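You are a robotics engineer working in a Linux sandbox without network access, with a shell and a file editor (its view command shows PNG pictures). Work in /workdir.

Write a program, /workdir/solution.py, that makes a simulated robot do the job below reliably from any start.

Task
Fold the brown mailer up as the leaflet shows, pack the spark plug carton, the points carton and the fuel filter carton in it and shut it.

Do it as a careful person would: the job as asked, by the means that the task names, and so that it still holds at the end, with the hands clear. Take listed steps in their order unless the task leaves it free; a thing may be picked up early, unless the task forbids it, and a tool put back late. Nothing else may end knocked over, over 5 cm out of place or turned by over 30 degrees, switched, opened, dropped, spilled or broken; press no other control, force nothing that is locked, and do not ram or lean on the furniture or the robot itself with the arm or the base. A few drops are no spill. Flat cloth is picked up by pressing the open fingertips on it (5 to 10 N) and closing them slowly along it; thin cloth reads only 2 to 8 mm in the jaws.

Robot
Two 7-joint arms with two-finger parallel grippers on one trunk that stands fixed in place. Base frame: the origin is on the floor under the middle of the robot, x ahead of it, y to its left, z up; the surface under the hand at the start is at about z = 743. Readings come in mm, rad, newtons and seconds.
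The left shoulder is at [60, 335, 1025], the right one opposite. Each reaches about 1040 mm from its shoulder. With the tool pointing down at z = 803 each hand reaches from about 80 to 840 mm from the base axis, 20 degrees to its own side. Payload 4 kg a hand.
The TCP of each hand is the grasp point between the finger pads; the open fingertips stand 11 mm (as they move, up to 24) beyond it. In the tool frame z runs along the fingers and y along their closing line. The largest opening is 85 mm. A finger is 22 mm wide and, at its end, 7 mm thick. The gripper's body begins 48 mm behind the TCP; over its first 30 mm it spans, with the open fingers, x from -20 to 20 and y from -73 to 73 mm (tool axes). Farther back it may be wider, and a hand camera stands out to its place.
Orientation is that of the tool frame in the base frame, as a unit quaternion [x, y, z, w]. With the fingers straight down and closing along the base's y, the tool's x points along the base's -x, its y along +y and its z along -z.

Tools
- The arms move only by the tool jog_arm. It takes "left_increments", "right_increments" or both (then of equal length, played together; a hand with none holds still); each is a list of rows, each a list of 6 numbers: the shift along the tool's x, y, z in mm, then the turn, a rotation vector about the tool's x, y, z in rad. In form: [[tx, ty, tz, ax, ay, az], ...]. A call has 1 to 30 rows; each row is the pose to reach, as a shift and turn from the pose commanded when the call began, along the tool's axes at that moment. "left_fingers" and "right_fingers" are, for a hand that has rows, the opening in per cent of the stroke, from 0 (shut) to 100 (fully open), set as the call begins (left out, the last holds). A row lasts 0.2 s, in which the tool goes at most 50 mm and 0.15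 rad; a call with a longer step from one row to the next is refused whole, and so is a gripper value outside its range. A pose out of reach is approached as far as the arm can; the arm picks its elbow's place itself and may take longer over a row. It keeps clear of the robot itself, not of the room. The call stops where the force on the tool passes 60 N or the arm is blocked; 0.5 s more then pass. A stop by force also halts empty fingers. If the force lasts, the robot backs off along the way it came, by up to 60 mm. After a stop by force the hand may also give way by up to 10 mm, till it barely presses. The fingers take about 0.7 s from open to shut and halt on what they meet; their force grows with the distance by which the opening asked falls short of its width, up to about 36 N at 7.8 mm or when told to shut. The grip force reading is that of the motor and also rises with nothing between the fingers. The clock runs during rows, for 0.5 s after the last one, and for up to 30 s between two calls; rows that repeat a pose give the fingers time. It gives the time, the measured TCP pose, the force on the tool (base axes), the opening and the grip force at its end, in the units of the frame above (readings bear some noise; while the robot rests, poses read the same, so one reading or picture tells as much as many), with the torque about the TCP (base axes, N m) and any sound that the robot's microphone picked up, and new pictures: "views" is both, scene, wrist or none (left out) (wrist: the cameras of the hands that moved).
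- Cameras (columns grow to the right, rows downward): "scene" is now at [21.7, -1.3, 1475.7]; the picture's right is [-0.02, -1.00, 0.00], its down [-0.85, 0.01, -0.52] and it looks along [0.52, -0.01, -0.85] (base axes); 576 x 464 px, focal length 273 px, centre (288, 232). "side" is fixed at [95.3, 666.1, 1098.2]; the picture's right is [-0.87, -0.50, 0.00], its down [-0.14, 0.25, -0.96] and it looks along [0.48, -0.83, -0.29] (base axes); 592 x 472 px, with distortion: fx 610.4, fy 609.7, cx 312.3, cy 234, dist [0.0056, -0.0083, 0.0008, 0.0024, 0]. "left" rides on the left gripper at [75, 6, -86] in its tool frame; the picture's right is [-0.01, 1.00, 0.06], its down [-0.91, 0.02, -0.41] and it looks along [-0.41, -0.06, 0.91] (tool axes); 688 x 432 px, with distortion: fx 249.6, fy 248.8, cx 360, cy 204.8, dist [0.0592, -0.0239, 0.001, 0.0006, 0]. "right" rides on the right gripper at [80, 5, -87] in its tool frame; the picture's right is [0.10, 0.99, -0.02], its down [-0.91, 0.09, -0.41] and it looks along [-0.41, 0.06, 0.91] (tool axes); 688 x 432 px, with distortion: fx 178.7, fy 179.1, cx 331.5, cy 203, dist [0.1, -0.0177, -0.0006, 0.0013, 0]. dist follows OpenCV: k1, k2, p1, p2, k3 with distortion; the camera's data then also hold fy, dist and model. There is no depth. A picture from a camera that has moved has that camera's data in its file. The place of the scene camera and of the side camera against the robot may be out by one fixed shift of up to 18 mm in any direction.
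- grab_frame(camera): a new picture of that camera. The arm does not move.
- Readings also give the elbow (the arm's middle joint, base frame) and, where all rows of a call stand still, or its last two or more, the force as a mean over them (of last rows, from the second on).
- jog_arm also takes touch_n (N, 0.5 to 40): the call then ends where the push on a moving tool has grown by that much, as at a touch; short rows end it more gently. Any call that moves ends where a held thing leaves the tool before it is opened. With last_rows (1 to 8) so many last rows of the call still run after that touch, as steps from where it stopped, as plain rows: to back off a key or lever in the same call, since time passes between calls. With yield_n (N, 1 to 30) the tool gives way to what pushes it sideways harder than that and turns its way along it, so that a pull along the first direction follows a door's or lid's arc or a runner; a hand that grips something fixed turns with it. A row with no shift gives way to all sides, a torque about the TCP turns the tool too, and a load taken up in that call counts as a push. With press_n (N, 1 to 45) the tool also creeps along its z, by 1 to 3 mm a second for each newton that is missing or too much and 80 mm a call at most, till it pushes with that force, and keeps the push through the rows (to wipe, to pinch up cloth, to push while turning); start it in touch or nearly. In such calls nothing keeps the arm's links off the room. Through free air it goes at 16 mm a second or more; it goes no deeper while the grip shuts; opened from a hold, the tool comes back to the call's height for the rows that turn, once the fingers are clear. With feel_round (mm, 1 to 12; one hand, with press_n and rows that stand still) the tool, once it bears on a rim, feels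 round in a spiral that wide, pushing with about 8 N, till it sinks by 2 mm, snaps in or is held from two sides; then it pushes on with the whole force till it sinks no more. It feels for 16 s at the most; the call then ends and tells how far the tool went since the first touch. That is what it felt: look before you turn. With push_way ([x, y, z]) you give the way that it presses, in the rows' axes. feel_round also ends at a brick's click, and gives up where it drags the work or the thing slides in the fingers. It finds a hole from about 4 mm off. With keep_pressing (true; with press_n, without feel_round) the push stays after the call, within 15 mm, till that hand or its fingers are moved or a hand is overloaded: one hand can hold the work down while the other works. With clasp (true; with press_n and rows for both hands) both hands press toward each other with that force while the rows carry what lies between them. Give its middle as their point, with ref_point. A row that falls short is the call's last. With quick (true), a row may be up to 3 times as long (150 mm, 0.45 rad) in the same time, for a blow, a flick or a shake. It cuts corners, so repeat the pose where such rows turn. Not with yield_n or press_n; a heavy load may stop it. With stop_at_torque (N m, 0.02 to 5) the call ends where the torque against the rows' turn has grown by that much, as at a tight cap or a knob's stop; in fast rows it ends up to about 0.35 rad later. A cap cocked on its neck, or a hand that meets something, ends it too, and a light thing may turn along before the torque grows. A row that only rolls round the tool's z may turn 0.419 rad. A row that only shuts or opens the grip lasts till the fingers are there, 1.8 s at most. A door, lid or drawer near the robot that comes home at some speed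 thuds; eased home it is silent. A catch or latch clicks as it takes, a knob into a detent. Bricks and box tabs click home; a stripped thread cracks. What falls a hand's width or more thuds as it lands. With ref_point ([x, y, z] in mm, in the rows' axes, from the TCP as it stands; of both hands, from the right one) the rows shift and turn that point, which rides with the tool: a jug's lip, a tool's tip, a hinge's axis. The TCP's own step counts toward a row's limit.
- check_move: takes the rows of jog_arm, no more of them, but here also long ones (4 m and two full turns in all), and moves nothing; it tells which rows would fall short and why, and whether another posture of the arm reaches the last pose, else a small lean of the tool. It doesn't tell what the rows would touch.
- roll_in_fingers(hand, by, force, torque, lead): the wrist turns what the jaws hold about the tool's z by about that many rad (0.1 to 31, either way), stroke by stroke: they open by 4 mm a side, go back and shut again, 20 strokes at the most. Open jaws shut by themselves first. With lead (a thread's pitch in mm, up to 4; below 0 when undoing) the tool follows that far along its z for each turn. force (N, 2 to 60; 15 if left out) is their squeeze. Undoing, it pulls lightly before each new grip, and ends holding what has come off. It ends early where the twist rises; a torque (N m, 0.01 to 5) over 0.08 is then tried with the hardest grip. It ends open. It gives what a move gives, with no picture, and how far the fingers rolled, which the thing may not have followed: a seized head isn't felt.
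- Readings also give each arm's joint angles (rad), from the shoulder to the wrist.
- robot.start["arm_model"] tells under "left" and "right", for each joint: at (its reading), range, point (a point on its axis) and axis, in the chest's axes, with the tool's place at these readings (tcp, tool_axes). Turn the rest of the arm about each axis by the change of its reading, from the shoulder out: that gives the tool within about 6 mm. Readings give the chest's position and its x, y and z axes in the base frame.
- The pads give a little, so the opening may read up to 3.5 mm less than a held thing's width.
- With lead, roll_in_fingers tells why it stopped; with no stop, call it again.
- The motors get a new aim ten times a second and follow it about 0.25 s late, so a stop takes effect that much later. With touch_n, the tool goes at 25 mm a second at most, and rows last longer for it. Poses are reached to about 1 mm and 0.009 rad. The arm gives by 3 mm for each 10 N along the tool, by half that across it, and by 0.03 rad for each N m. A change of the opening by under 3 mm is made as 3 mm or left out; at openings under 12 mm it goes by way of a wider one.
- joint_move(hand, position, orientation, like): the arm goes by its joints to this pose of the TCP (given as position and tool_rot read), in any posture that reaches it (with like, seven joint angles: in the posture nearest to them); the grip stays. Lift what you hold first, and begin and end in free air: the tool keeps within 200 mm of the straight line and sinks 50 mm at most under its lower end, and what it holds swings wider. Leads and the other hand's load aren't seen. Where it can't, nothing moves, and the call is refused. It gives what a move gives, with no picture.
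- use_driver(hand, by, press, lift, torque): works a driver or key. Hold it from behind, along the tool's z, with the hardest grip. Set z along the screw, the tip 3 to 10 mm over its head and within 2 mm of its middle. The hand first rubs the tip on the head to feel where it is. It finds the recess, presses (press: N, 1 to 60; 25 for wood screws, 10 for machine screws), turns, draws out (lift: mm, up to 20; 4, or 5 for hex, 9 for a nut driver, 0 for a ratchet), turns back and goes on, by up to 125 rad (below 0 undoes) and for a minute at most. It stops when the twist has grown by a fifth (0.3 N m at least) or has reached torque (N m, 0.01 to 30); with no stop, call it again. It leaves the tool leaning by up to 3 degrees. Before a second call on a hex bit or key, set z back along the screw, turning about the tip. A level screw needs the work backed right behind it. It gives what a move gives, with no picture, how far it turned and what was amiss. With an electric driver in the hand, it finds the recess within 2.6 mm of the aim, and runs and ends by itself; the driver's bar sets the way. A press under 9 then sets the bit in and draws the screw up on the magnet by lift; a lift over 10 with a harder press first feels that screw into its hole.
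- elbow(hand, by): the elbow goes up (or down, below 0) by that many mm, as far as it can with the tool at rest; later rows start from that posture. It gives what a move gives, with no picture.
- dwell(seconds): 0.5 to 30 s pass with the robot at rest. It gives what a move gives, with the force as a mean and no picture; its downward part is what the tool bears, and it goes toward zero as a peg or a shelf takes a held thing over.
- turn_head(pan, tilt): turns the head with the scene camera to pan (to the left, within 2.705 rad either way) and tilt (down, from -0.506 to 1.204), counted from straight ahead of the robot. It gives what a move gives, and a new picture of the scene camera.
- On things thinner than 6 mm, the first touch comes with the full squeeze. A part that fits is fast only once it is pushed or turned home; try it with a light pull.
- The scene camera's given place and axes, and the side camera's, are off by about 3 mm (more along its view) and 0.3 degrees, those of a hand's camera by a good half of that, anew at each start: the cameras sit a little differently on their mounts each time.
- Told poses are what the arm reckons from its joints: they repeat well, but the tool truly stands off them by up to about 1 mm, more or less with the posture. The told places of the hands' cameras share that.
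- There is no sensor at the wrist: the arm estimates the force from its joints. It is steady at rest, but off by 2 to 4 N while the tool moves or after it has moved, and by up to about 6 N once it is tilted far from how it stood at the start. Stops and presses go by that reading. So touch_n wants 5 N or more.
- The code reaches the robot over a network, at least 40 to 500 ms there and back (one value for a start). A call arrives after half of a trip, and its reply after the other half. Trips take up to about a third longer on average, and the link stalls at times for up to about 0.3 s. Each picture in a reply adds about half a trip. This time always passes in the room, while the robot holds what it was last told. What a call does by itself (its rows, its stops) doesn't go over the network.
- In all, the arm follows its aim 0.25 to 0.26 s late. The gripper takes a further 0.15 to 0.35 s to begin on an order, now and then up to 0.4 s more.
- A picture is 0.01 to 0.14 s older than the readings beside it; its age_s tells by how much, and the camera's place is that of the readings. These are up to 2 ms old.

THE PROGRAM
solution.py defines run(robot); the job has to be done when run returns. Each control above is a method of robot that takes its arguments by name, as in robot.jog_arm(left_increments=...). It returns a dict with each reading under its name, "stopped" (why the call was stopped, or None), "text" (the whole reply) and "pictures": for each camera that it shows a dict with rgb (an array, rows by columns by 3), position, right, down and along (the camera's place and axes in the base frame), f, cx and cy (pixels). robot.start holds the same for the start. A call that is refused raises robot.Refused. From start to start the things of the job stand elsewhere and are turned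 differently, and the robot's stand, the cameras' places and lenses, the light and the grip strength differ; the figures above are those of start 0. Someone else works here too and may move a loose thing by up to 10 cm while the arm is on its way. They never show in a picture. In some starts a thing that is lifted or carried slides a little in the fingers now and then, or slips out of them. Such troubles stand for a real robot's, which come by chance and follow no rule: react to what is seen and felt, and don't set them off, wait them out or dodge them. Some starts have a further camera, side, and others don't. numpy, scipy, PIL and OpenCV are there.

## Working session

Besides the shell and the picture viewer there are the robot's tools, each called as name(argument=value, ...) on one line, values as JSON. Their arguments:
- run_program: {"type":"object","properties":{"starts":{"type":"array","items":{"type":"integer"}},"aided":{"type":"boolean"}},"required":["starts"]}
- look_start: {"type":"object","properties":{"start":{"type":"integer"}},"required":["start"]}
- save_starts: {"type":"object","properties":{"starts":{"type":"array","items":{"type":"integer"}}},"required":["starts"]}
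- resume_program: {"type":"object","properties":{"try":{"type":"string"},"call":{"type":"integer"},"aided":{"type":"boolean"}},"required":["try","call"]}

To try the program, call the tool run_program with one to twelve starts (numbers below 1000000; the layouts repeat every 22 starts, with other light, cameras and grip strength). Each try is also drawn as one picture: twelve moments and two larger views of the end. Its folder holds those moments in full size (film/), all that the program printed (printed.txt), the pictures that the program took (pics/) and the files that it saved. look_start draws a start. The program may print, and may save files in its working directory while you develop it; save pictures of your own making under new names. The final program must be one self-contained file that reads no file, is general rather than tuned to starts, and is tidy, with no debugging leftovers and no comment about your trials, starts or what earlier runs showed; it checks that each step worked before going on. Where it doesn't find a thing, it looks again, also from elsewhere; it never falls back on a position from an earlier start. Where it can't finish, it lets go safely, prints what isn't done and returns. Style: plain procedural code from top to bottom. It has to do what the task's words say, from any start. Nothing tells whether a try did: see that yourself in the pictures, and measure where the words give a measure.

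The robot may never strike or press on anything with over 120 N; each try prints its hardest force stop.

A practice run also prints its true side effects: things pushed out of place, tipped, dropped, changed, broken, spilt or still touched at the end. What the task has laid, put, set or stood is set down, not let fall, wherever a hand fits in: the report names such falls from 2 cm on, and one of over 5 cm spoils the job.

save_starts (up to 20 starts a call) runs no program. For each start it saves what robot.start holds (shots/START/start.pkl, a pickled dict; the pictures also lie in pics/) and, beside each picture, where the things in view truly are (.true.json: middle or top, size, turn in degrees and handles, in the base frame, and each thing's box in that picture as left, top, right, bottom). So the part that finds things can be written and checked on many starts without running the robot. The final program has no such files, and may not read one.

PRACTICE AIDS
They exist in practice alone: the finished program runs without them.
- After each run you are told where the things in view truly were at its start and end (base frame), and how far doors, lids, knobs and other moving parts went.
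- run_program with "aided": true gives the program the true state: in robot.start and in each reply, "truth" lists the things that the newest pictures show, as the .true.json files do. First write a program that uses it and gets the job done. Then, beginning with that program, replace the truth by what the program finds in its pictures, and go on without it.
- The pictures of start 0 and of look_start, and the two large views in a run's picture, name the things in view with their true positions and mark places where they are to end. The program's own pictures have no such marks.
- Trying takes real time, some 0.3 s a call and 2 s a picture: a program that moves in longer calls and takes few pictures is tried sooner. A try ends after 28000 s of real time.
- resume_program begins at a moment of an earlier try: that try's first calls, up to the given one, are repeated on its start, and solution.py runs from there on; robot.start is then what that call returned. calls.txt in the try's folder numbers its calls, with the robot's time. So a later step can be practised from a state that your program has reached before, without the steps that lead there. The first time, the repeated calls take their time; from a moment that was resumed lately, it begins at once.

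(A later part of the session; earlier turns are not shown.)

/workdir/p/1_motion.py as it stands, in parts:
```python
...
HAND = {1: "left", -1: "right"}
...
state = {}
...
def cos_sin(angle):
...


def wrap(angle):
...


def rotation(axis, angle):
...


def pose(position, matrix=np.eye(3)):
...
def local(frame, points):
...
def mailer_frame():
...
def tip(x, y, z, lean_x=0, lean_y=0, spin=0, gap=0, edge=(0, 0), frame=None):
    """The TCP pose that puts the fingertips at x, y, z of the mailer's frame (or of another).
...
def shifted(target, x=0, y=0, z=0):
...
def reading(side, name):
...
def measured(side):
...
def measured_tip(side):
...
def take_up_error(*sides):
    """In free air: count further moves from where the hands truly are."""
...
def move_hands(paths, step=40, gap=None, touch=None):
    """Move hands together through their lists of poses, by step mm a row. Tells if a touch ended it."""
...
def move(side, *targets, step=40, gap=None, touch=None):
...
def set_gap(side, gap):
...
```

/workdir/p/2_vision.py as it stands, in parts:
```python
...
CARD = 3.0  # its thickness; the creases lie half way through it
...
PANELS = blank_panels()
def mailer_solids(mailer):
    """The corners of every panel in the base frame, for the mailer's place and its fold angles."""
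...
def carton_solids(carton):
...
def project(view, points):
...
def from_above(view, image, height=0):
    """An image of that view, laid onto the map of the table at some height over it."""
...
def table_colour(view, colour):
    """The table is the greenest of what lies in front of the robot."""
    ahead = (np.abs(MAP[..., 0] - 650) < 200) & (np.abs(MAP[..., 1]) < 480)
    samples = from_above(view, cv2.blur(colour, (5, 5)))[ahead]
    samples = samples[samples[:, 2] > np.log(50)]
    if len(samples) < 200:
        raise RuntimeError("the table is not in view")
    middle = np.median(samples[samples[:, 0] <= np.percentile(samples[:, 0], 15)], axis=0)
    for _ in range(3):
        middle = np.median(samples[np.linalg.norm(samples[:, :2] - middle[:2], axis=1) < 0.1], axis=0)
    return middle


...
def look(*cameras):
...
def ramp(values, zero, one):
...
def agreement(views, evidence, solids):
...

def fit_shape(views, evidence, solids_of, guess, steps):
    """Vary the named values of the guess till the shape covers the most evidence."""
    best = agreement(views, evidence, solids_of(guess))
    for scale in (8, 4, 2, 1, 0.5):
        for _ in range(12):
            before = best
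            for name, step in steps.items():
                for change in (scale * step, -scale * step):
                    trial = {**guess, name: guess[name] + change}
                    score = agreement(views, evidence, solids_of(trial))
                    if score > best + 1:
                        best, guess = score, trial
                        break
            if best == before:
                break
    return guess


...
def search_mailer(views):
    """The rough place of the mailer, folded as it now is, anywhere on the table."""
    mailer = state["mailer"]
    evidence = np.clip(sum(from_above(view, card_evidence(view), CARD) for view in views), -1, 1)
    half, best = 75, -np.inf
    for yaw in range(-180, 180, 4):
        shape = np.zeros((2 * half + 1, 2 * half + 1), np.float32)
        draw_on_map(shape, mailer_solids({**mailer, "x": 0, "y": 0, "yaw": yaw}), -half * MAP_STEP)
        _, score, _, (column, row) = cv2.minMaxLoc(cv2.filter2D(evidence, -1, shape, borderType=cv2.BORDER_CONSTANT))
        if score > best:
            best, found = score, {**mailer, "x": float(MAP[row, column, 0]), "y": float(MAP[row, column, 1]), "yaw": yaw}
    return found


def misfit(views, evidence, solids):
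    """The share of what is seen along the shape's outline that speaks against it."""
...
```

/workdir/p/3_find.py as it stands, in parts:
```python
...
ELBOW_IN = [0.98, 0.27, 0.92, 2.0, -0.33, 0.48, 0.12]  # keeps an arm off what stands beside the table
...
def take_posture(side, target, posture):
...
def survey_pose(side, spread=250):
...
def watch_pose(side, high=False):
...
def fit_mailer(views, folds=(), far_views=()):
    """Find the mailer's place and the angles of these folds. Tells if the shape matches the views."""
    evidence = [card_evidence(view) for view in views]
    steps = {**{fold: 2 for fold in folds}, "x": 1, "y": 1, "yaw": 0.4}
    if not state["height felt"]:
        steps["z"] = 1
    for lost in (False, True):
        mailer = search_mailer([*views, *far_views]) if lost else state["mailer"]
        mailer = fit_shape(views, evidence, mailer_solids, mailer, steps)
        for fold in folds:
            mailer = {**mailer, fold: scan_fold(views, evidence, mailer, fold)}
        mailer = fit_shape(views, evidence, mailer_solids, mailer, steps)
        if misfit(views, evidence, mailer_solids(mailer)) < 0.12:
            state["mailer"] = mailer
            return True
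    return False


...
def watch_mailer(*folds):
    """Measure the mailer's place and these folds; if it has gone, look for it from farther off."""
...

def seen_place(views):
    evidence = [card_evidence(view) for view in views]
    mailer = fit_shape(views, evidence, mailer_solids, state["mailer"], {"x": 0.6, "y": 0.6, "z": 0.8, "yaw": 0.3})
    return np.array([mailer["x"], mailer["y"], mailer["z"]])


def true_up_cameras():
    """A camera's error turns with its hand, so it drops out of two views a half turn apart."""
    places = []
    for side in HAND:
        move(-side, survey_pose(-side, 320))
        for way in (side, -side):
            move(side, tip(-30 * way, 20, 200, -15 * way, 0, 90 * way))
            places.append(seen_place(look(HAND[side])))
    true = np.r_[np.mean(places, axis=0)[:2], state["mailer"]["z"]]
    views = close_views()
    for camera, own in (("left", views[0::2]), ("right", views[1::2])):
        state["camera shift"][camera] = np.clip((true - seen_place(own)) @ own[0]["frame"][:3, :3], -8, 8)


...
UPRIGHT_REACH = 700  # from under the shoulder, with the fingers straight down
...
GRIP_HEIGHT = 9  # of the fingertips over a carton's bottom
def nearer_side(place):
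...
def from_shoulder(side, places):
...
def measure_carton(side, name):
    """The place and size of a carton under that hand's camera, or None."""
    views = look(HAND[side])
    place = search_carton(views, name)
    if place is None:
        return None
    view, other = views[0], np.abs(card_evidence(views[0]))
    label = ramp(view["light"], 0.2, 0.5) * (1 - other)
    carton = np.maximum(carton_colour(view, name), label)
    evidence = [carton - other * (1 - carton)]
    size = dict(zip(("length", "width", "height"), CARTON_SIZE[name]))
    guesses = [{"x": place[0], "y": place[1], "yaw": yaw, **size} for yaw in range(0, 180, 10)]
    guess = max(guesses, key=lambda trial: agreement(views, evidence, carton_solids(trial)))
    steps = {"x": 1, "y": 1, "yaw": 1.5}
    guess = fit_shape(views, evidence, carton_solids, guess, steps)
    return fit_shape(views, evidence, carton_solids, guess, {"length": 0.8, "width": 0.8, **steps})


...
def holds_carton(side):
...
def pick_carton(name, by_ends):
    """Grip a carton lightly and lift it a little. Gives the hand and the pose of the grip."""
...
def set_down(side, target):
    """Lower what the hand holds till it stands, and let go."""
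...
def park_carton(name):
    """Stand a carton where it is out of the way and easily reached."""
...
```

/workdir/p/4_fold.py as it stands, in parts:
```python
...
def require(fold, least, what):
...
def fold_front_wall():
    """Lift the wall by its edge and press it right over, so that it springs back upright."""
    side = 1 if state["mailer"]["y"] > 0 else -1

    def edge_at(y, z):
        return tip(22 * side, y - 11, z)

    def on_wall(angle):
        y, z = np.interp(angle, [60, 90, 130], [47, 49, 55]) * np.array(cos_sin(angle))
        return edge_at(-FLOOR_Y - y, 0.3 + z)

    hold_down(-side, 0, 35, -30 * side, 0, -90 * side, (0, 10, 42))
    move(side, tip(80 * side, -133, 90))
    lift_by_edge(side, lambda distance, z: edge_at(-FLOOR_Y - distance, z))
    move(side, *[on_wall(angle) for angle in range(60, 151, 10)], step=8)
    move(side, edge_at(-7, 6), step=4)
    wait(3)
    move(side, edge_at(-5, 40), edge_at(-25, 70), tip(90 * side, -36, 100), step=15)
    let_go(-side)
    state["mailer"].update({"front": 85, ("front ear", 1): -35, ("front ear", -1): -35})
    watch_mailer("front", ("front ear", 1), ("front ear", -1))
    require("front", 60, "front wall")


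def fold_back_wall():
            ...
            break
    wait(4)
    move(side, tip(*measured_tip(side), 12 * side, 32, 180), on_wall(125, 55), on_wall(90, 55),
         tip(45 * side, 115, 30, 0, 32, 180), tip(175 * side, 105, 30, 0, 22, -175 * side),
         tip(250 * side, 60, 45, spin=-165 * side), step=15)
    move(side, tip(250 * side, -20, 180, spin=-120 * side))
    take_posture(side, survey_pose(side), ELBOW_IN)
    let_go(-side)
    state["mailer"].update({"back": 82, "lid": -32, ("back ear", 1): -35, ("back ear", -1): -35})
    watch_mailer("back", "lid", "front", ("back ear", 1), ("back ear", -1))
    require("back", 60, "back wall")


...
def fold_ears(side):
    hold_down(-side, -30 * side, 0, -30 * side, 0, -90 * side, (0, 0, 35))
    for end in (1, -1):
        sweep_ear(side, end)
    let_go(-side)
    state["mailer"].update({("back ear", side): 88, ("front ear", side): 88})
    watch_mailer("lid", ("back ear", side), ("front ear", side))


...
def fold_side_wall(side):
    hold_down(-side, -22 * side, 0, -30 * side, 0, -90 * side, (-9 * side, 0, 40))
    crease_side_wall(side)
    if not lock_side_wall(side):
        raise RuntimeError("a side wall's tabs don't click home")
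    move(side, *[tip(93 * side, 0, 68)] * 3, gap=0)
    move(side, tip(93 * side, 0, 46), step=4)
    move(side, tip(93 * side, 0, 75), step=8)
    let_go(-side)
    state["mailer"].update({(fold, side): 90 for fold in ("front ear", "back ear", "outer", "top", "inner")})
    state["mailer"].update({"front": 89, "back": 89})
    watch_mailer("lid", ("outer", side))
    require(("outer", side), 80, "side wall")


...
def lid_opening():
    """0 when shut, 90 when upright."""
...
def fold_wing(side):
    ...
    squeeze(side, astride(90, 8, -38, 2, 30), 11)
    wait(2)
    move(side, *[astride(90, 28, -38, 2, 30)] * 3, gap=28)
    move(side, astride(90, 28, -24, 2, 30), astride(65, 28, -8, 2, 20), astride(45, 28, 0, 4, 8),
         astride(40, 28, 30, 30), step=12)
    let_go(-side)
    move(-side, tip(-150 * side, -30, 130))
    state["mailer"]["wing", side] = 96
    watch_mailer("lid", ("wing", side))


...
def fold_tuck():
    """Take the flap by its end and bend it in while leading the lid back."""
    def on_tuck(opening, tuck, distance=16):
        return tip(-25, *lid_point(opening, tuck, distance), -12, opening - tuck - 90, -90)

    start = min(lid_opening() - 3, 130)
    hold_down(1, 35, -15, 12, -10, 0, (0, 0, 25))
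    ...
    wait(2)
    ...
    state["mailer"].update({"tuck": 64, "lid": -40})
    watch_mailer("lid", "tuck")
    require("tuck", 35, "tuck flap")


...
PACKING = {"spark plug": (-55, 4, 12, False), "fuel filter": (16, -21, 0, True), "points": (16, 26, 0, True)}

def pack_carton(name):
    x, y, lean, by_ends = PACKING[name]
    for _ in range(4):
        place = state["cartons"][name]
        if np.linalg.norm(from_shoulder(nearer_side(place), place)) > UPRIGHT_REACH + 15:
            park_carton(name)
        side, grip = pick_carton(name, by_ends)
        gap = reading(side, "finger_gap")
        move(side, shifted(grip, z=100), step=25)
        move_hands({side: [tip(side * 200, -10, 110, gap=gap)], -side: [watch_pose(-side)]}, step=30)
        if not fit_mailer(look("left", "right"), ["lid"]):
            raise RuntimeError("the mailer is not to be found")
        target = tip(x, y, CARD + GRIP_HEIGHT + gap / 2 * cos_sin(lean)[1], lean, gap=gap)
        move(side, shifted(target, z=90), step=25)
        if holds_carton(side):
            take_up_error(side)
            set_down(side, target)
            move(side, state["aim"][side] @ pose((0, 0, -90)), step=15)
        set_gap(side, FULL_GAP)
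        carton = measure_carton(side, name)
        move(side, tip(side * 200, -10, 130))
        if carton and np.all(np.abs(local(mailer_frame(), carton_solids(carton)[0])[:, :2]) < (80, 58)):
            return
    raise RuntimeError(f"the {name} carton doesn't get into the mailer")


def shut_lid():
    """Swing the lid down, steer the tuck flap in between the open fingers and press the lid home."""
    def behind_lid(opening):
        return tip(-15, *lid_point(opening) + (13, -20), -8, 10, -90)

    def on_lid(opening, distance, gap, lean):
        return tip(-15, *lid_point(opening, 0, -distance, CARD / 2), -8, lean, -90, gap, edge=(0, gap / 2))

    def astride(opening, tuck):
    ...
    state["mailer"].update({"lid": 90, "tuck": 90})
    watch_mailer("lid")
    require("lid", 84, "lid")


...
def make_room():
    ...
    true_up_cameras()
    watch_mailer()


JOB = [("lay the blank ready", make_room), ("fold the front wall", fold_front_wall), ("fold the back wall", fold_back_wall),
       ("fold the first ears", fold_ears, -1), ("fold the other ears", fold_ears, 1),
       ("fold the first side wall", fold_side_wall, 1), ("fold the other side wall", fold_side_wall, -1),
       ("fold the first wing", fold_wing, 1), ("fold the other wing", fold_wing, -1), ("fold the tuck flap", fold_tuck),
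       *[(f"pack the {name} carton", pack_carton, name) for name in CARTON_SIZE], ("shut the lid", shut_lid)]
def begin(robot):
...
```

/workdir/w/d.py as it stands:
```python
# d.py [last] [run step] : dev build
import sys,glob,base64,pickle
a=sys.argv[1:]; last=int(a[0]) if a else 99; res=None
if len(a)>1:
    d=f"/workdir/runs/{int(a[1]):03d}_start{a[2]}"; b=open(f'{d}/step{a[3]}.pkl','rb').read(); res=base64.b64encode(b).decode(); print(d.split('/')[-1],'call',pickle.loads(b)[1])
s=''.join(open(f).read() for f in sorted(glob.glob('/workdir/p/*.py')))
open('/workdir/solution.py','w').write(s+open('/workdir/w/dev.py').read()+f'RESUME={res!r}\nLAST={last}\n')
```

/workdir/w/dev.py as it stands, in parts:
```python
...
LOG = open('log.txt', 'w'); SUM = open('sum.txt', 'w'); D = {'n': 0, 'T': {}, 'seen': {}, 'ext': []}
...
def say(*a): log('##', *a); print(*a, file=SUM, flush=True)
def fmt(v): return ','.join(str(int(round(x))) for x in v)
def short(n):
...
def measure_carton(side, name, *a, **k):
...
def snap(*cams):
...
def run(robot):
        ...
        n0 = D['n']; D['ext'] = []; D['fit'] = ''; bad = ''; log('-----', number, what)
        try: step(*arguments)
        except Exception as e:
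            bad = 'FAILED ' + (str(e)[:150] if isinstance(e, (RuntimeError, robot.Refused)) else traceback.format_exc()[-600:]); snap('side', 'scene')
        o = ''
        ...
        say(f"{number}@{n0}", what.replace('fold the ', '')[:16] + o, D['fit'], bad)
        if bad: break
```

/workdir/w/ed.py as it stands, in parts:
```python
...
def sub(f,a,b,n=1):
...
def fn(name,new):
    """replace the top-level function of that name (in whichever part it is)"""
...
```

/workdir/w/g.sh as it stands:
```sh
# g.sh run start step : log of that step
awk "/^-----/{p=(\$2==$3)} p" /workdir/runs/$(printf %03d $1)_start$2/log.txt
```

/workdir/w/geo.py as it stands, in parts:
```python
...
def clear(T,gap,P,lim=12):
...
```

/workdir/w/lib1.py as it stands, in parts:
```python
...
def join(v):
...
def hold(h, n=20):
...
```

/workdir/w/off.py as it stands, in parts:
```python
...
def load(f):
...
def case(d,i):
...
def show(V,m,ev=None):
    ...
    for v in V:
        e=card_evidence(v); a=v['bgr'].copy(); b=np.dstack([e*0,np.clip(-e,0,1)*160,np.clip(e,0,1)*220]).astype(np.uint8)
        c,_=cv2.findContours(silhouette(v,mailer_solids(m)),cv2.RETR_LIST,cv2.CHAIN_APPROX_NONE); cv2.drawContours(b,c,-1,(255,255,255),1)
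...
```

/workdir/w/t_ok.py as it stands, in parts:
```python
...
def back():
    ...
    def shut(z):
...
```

View /workdir/w/a.png

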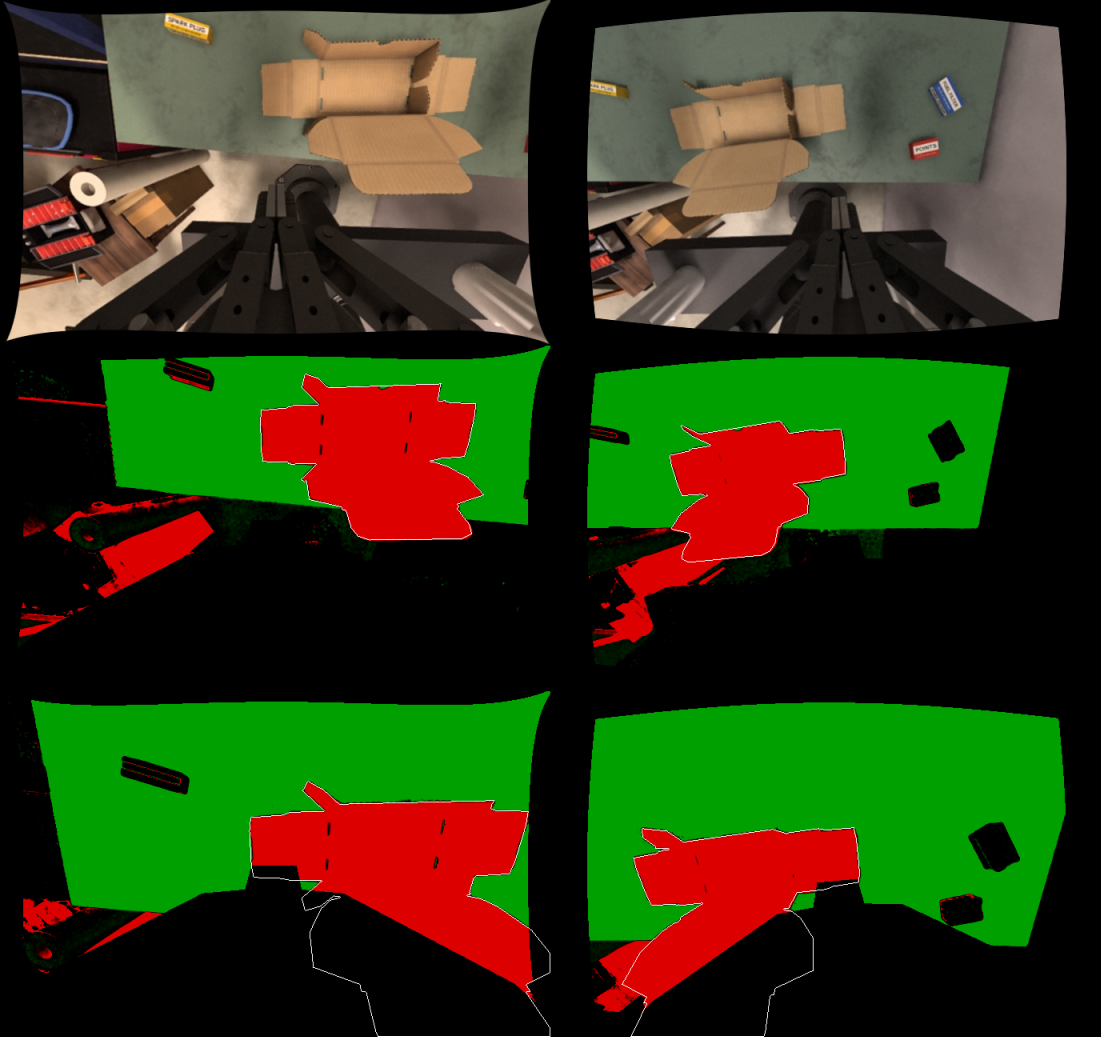

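```bash
cd /workdir && python - <<'E'
import sys; sys.path.insert(0,'/workdir/w')
from ed import *
fn('card_evidence','''
def card_evidence(view, elsewhere=-0.5):
    """+1 on brown card, -1 on the table, and less sure on other things, which may hide either."""
    brown = 0.86 * view["red"] - 0.51 * view["blue"]
    limit = 0.12 + 0.3 * ramp(brown, 0.2, 0.8)
    either = ramp(np.abs(0.51 * view["red"] + 0.86 * view["blue"]), limit, limit - 0.05)
    return ((2 * ramp(brown, 0.08, 0.3) - 1) * either + elsewhere * (1 - either)) * view["lit"]
''')
sub('2','from_above(view, card_evidence(view), CARD)','from_above(view, card_evidence(view, 0), CARD)')
sub('3','np.abs(card_evidence(views[0]))','np.abs(card_evidence(views[0], 0))')
sub('3','''def seen_place(views):''','''def ear_angle(views, ear):
    """An ear stands before other card, so it is told by the flutes in its upper edge."""
    roughness = [cv2.blur(np.abs(cv2.Laplacian(view["light"], -1)) * view["lit"], (3, 3)) for view in views]

    def score(angle):
        corners = mailer_solids({**state["mailer"], ear: angle})[list(PANELS).index(ear)].reshape(2, -1, 3).mean(axis=0)
        edge = np.array([np.linspace(corners[2], corners[3], 12), np.linspace(corners[3], corners[4], 16)[:12]])
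        return sum(np.percentile(cv2.remap(image, np.float32(project(view, edge)), None, cv2.INTER_LINEAR), 30)
                   for view, image in zip(views, roughness))

    return max(range(-60, 130, 3), key=score)


def seen_place(views):''')
E
python w/off.py "
for d in sorted(glob.glob('runs/056*')):
  for i,f in enumerate(pickle.load(open(d+'/fits.pkl','rb'))):
    if len(f[5])==4 and f[2] and f[0]<240 and f[1].get('lid',0)>-60:
        V,folds,fit,true=case(d,i); ears=[k for k in folds if 'ear' in k[0]]
        fo=[k for k in ('front','back','lid') if k in state['mailer']]
        t=time.time(); ok=fit_mailer(V,fo); m=state['mailer']; E=[card_evidence(v) for v in V]
        print(d[-2:],i,ok,'%.3f'%misfit(V,E,mailer_solids(m)),'%.1fs'%(time.time()-t),[round(float(m[k]-true[k]),1) for k in ['x','y','yaw']+fo],[(ear_angle(V,k),true[k]) for k in ears])
"; sh w/g.sh 56 4 10 | cut -c1-150;  sh w/g.sh 56 4 12 | cut -c1-150 | head -50
```

```text
t0 7 True 0.038 0.3s [-0.5, 0.0, -359.8, -0.8] [(-39, -41.2), (-42, -41.2)]
t0 8 True 0.033 0.5s [-2.0, 0.0, -360.0, -1.7, 3.0, -3.5] [(-36, -43.7), (-36, -43.7)]
t0 9 True 0.045 0.5s [-0.5, 0.5, -360.0, -0.7, -4.5, 7.6] [(90, 91.8), (87, 89.7)]
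t0 10 True 0.046 0.7s [-2.0, -1.0, -360.2, -2.1, 4.5, -6.3] [(90, 91.0), (90, 92.2)]
t1 7 True 0.044 0.3s [0.5, 0.0, -0.4, 0.1] [(-42, -41.7), (-39, -41.7)]
t1 8 True 0.051 0.5s [-0.5, -1.0, -0.2, -0.8, 2.7, -3.5] [(-39, -43.9), (-36, -43.9)]
t1 9 True 0.055 0.9s [-1.5, -1.5, -0.4, -1.6, 3.5, -4.4] [(90, 92.6), (90, 91.7)]
t4 4 True 0.041 0.2s [0.0, 1.0, 0.2, 0.1] [(-42, -41.7), (-42, -41.7)]
t4 5 True 0.024 0.4s [0.0, 0.5, 0.6, -0.8, -0.3, 0.6] [(-12, -43.0), (-9, -43.0)]
t4 6 True 0.056 0.5s [1.5, 0.0, 0.6, 1.4, -6.7, 9.6] [(93, 93.1), (90, 90.5)]
t4 7 True 0.051 0.4s [-2.0, 0.5, 0.4, -1.4, 4.8, -7.3] [(93, 91.3), (90, 91.1)]
t4 8 True 0.032 0.5s [-0.5, 0.0, 0.0, -1.1, 1.5, -1.9] []
----- 10 pack the spark plug carton
347 hover_ove:636 l(223,-28,230) F(2,-1,1) r(-276,-5,229) F(1,2,1)  
348 hover_ove:637 r(-424,-9,117) F(2,2,0) g85/0  
   carton spark plug err(0.5,0.5,0.5) size 85.6,27.8 / [86.0, 24.0, 24.0]
350 hover_ove:637 r(-422,-9,63) F(1,1,1) g85/0  
   carton spark plug err(0.0,0.0,0.5) size 85.2,27.0 / [86.0, 24.0, 24.0]
352 pick_cart:685 r(-425,-53,35) F(0,0,1) g47/0  
353 pick_cart:687 r(-424,-53,8) F(0,1,2) g47/0  
354 pick_cart:689 r(-424,-53,8) F(0,1,2) g24/1  
355 pick_cart:689 r(-424,-53,8) F(1,1,2) g24/9  
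356 pick_cart:692 r(-424,-52,20) F(1,2,-1) g24/9  s[615,-371,760,98,0]
357 pack_cart:1135 r(-424,-52,108) F(1,0,0) g24/9  s[615,-370,849,98,0]
358 pack_cart:1136 l(180,9,160) F(0,-3,0) r(-198,-10,108) F(0,1,1) g24/9  s[561,-147,848,-177,1]
   fit err(0.0,-0.5,-0.0,-0.4) lid=-38/-40
361 pack_cart:1140 r(-55,4,103) F(-1,1,0) g24/9  s[541,-3,843,-177,12]
362 set_down:702 r(-55,4,13) F(2,1,1) g24/10  s[542,-4,753,-177,12]
363 set_down:703 r(-55,4,13) F(1,1,1) g34/0  s[542,-6,751,-177,0]
364 pack_cart:1144 r(-36,5,102) F(0,1,1) g34/0  
365 pack_cart:1145 r(-36,4,101) F(0,1,1) g85/0  
   carton spark plug err(-6.0,-2.5,-0.5) size 87.2,23.4 / [86.0, 24.0, 24.0]
367 pack_cart:1147 r(-199,-10,130) F(1,0,2) g85/0  
## 10@346 pack the spark p err(0.0,-0.5,-0.0,-0.4) lid=-38/-40 
----- 12 pack the fuel filter carton
389 hover_ove:636 l(221,-28,231) F(2,-2,-1) g85/0 r(-276,-2,230) F(2,1,1) g85/0  
390 hover_ove:637 r(-298,-152,119) F(1,1,1) g85/0  
   carton fuel filter err(0.0,-0.5,0.0) size 66.8,36.0 / [67.0, 33.0, 24.0]
392 hover_ove:637 r(-299,-151,63) F(1,1,0) g85/0  
   carton fuel filter err(-0.5,0.0,-0.5) size 67.2,36.0 / [67.0, 33.0, 24.0]
394 pick_cart:685 r(-301,-181,30) F(1,1,2) g85/0  
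395 pick_cart:687 r(-300,-180,-1) F(0,2,3) g85/0  
396 pick_cart:689 r(-300,-180,0) F(0,2,2) g66/5  
397 pick_cart:689 r(-300,-180,1) F(0,2,3) g66/12  
398 pick_cart:692 r(-301,-179,12) F(1,2,0) g66/12  f[739,-241,759,-134,0]
399 pack_cart:1135 r(-301,-180,100) F(0,2,-1) g66/12  f[739,-242,848,-134,0]
400 pack_cart:1136 l(178,11,160) F(0,-2,1) g85/0 r(-200,-9,101) F(0,2,1) g66/11  f[563,-149,848,-87,0]
   fit err(0.5,-1.0,-0.0,-0.2) lid=-40/-40
403 pack_cart:1140 r(16,-19,93) F(-1,1,0) g66/12  f[563,66,841,-87,0]
404 set_down:702 r(16,-22,5) F(1,1,0) g66/12  f[565,67,752,-87,0]
405 set_down:703 r(16,-22,5) F(1,1,1) g75/0  
406 pack_cart:1144 r(15,-22,95) F(0,1,0) g75/0  
407 pack_cart:1145 r(16,-21,95) F(1,1,1) g85/0  
   carton fuel filter None
409 pack_cart:1147 r(-201,-9,131) F(0,1,1) g85/0  
410 hover_ove:636 l(222,-27,230) F(1,-2,0) g85/0 r(-276,-2,231) F(1,0,1) g85/0  
411 hover_ove:637 r(-298,-151,119) F(2,2,1) g85/0  
   carton fuel filter None
413 hover_ove:641 r(-298,-150,189) F(3,2,0) g85/0  
414 survey:487 l(222,-27,230) F(2,-3,0) r(-276,-2,230) F(1,1,0)  
418 hover_ove:636 l(224,-27,230) F(2,-2,1) r(-275,-4,229) F(0,1,0)  
419 hover_ove:637 l(21,34,119) F(0,-1,1) g85/0  
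   carton fuel filter err(-0.5,0.0,-0.8) size 67.2,35.2 / [67.0, 33.0, 24.0]
421 hover_ove:637 l(18,29,62) F(0,-2,0) g85/0  tuck=62
   carton fuel filter err(-0.5,-0.5,-0.5) size 67.6,34.8 / [67.0, 33.0, 24.0]
423 pick_cart:685 l(15,-22,28) F(0,-2,1) g85/0  
424 pick_cart:687 l(16,-21,1) F(1,-1,-1) g85/0  
425 pick_cart:689 l(16,-22,2) F(0,-1,0) g66/3  
426 pick_cart:689 l(16,-22,2) F(1,-1,3) g66/13  
427 pick_cart:692 l(16,-22,14) F(0,-1,-2) g66/13  f[565,68,763,-87,0]
428 pack_cart:1135 l(16,-22,100) F(0,-1,-1) g66/12  f[565,68,850,-87,0]
429 pack_cart:1136 l(199,-9,102) F(0,-2,0) g66/13 r(-181,9,159) F(0,0,0)  f[544,250,852,-87,0]
   fit err(0.5,0.0,-0.0,0.2) lid=-39/-41
432 pack_cart:1140 l(15,-20,95) F(0,-2,0) g66/13  f[564,68,844,-87,0]
433 set_down:702 l(17,-22,4) F(1,-1,1) g66/13  f[565,70,754,-87,0]
434 set_down:703 l(17,-21,4) F(1,-1,0) g75/0  f[565,70,751,-87,0]
435 pack_cart:1144 l(17,-22,94) F(0,-2,0) g75/0  
436 pack_cart:1145 l(17,-22,94) F(0,-2,0) g85/0  
   carton fuel filter None
438 pack_cart:1147 l(201,-11,131) F(0,-1,-1) g85/0  
439 hover_ove:636 l(222,-30,231) F(1,-2,1) g85/0 r(-276,-1,230) F(1,2,0)  
440 hover_ove:637 l(18,29,117) F(1,-3,1) g85/0  
   carton fuel filter err(-1.5,-0.5,0.0) size 66.8,35.2 / [67.0, 33.0, 24.0]
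442 hover_ove:637 l(20,29,62) F(1,-2,1) g85/0  
```

```bash
cd /workdir && python - <<'E'
import sys; sys.path.insert(0,'/workdir/w')
from ed import *
fn('fit_shape','''
def fit_shape(views, evidence, solids_of, guess, steps, joint_steps=()):
    """Vary the named values of the guess, each alone and some jointly, till the shape covers the most evidence."""
    best = agreement(views, evidence, solids_of(guess))
    for scale in (8, 4, 2, 1, 0.5):
        for _ in range(12):
            before = best
            for changes in [{name: step} for name, step in steps.items()] + list(joint_steps):
                for way in (scale, -scale):
                    trial = {**guess, **{name: guess[name] + way * step for name, step in changes.items()}}
                    score = agreement(views, evidence, solids_of(trial))
                    if score > best + 1:
                        best, guess = score, trial
                        break
            if best == before:
                break
    return guess
''')
sub('3','''        steps["z"] = 1
''','''        steps["z"] = 1
    joint_steps = [{"back": 2, "lid": -2.8}, {"x": 1, "front": 1, "back": -1, "lid": 1}] if "back" in folds else []
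''')
sub('3','mailer_solids, mailer, steps)','mailer_solids, mailer, steps, joint_steps)',0)
E
cat > w/t1.py <<'E'
for d in sorted(glob.glob('runs/056*')):
  for i,f in enumerate(pickle.load(open(d+'/fits.pkl','rb'))):
    if len(f[5])==4 and f[2] and f[0]<240 and -1>f[1].get('lid',0)>-60:
        V,folds,fit,true=case(d,i); ears=[k for k in folds if 'ear' in k[0]]
        fo=[k for k in ('front','back','lid') if k in state['mailer']]
        t=time.time(); ok=fit_mailer(V,fo); m=state['mailer']; E=[card_evidence(v) for v in V]
        print(d[-2:],i,ok,'%.3f'%misfit(V,E,mailer_solids(m)),'%.1fs'%(time.time()-t),[round(float(wrap(m[k]-true[k])),1) for k in ['x','y','yaw']+fo],int(agreement(V,E,mailer_solids(m))-agreement(V,E,mailer_solids(true))))
E
python w/off.py "$(cat w/t1.py)"
```

```text
t0 8 True 0.027 0.6s [-1.0, 0.0, 0.0, -0.2, -0.5, 0.8] 547
t0 9 True 0.027 0.6s [0.0, -0.5, 0.0, 0.3, -0.5, 0.6] 186
t0 10 True 0.033 0.9s [0.0, -1.0, 0.0, -0.1, 0.5, -1.1] 36
t1 8 True 0.049 0.8s [0.0, -0.5, -0.4, 0.2, -0.3, 0.9] 145
t1 9 True 0.050 0.5s [-0.5, -1.0, -0.4, 0.4, -0.5, 1.8] 76
t4 5 True 0.025 0.5s [0.5, 0.5, 0.6, 0.2, 0.7, -1.4] 613
t4 6 True 0.030 0.6s [0.0, 0.0, 0.4, -0.6, 0.3, -0.6] 428
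t4 7 True 0.032 0.6s [-0.5, 0.5, 0.4, 0.6, 0.8, -1.1] 733
t4 8 True 0.031 0.6s [0.0, 0.5, 0.0, -0.1, 0.5, -0.1] -77
```

```bash
cd /workdir && python - <<'E'
import sys; sys.path.insert(0,'/workdir/w')
from ed import *
fn('require','')
sub('3','''    for _ in range(3):
        before = mailer_frame()
''','''    locked = all(("inner", side) in state["mailer"] for side in HAND)
    folds = [fold for fold in (("lid",) if locked else ("front", "back", "lid")) if fold in state["mailer"]] + list(folds)
    for _ in range(3):
        before = mailer_frame()
''')
sub('4','''    watch_mailer("front", ("front ear", 1), ("front ear", -1))
    require("front", 60, "front wall")''','''    watch_mailer(("front ear", 1), ("front ear", -1))
    return state["mailer"]["front"] > 78''')
sub('4','{"front": 85, ("front ear", 1): -35, ("front ear", -1): -35}','{"front": 90, ("front ear", 1): -40, ("front ear", -1): -40}')
sub('4','{"back": 82, "lid": -32, ("back ear", 1): -35, ("back ear", -1): -35}','{"back": 90, "lid": -38, ("back ear", 1): -40, ("back ear", -1): -40}')
sub('4','''    watch_mailer("back", "lid", "front", ("back ear", 1), ("back ear", -1))
    require("back", 60, "back wall")''','''    watch_mailer(("back ear", 1), ("back ear", -1))
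    return state["mailer"]["back"] > 78''')
sub('4','''    watch_mailer("lid", ("back ear", side), ("front ear", side))''','''    views = watch_mailer()
    for ear in ("back ear", side), ("front ear", side):
        state["mailer"][ear] = ear_angle(views, ear)
    return min(state["mailer"]["back ear", side], state["mailer"]["front ear", side]) > 65''')
sub('4','''    watch_mailer("lid", ("outer", side))
    require(("outer", side), 80, "side wall")''','''    watch_mailer(("outer", side))
    return state["mailer"]["outer", side] > 80''')
sub('4','''    watch_mailer("lid", ("wing", side))''','''    watch_mailer(("wing", side))
    return state["mailer"]["wing", side] > 86''')
sub('4','''    watch_mailer("lid", "tuck")
    require("tuck", 35, "tuck flap")''','''    watch_mailer("tuck")
    return state["mailer"]["tuck"] > 45''')
sub('4','''    watch_mailer("lid")
    require("lid", 84, "lid")''','''    watch_mailer()
    return lid_opening() < 4''')
sub('4','''    true_up_cameras()
    watch_mailer()''','''    true_up_cameras()
    watch_mailer()
    return True''')
fn('pack_carton','''
def pack_carton(name):
    x, y, lean, by_ends = PACKING[name]
    place = state["cartons"][name]
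    if np.linalg.norm(from_shoulder(nearer_side(place), place)) > UPRIGHT_REACH + 15:
        park_carton(name)
    side, grip = pick_carton(name, by_ends)
    gap = reading(side, "finger_gap")
    beside = tip(side * 200, -10, 110, gap=gap)
    move(side, shifted(grip, z=100), step=25)
    move_hands({side: [beside], -side: [watch_pose(-side)]}, step=30)
    seen = fit_mailer(look("left", "right"))
    target = tip(x, y, CARD + GRIP_HEIGHT + gap / 2 * cos_sin(lean)[1], lean, gap=gap)
    if seen and holds_carton(side):
        move(side, shifted(target, z=90), shifted(target, z=80), step=25)
        take_up_error(side)
        move(side, shifted(target, z=-1), step=4, touch=6)
        if (measured(side) - target)[2, 3] < 12:
            set_gap(side, gap + 9)
        move(side, state["aim"][side] @ pose((0, 0, -90)), step=15)
    if holds_carton(side):
        move(side, beside, shifted(grip, z=100), shifted(grip, z=20), step=25)
        set_down(side, grip)
        move(side, shifted(grip, z=120), beside)
        watch_mailer()
        return False
    move(side, *[tip(x, 15, 115, 0, 5)] * 3, gap=0)
    carton = measure_carton(side, name)
    move(side, beside)
    if carton is None:
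        return False
    state["cartons"][name] = np.array([carton["x"], carton["y"]])
    return np.all(np.abs(local(mailer_frame(), carton_solids(carton)[0])[:, :2] - (0, 5)) < (82, 55))
''')
fn('run','''
def withdraw():
    """Set down or let go of what the hands hold, and draw them back."""
    state["holding"].clear()
    for side in sorted(HAND, key=lambda side: reading(side, "force")[2]):
        take_up_error(side)
        try:
            if holds_carton(side):
                move(side, shifted(measured(side), z=-measured_tip(side)[2]), step=5, touch=6)
            if reading(side, "finger_gap") > 1:
                set_gap(side, reading(side, "finger_gap") + 12)
            height = max(130 - measured_tip(side)[2], 40)
            move(side, state["aim"][side] @ pose((0, 0, -height)), step=12)
        except (RuntimeError, state["robot"].Refused) as trouble:
            print(f"The {HAND[side]} hand could not draw back: {trouble}")


def attempt(what, step, *arguments):
    """Do a step till its own check says that it has worked; after trouble, look afresh."""
    upset = False
    for _ in range(4):
        try:
            if upset and step is not make_room:
                for side in HAND:
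                    take_posture(side, survey_pose(side), ELBOW_IN)
                watch_mailer()
            upset = False
            if step(*arguments):
                return True
            print(f"A try to {what} did not hold.")
        except (RuntimeError, state["robot"].Refused) as trouble:
            print(f"A try to {what} failed: {trouble}")
            withdraw()
            upset = True
    return False


def run(robot):
    begin(robot)
    for number, entry in enumerate(JOB):
        if not attempt(*entry):
            print("Not done: " + ", ".join(what for what, *_ in JOB[number:]) + ".")
            return
    print("The mailer is folded, packed and shut.")
''')
sub('/workdir/w/dev.py','''        try: step(*arguments)
        except Exception as e:
''','''        try:
            if not attempt(what, step, *arguments): raise RuntimeError('gave up')
        except Exception as e:
''')
sub('/workdir/w/dev.py','''def fmt(v)''','''_print = print
def log(*a): _print(*a, file=LOG, flush=True)
def say(*a): log('##', *a); _print(*a, file=SUM, flush=True)
def print(*a): say('   !', D['n'], D['fit'], *[str(x)[:170] for x in a]); snap('side', 'scene')
def fmt(v)''')
sub('/workdir/w/dev.py','''        if bad: break
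''','''        if bad: break
    snap('side', 'scene', 'left', 'right'); T = D['T']; b = T.get('brown mailer')
    if b:
        F = pose(b['centre'], rotation('z', b['yaw']))
        say('end', ' '.join(f"{n}={t['now']:.0f}" for n, t in T.items() if 'now' in t and abs(t['now'] - 90) > 6), *[n[0] + fmt(local(F, t['centre'])) for n, t in T.items() if 'carton' in n])
''')
E
cat > w/s.sh <<'E'
# s.sh n [-a] : summaries of the last n runs (only troubles, big errors and the end unless -a)
for d in $(ls -d /workdir/runs/* | tail -${1:-1}); do echo "== $(basename $d)"; if [ -n "$2" ]; then cat $d/sum.txt; else grep -E '!|FAILED|NOFIT|^end|^13@|J[1-7]:|[(,]-?([2-9]|[0-9][0-9])\.[0-9][,)]' $d/sum.txt | cut -c1-210; fi; done
E
python w/d.py && python -c "import solution"
```

```text
(no output)
```

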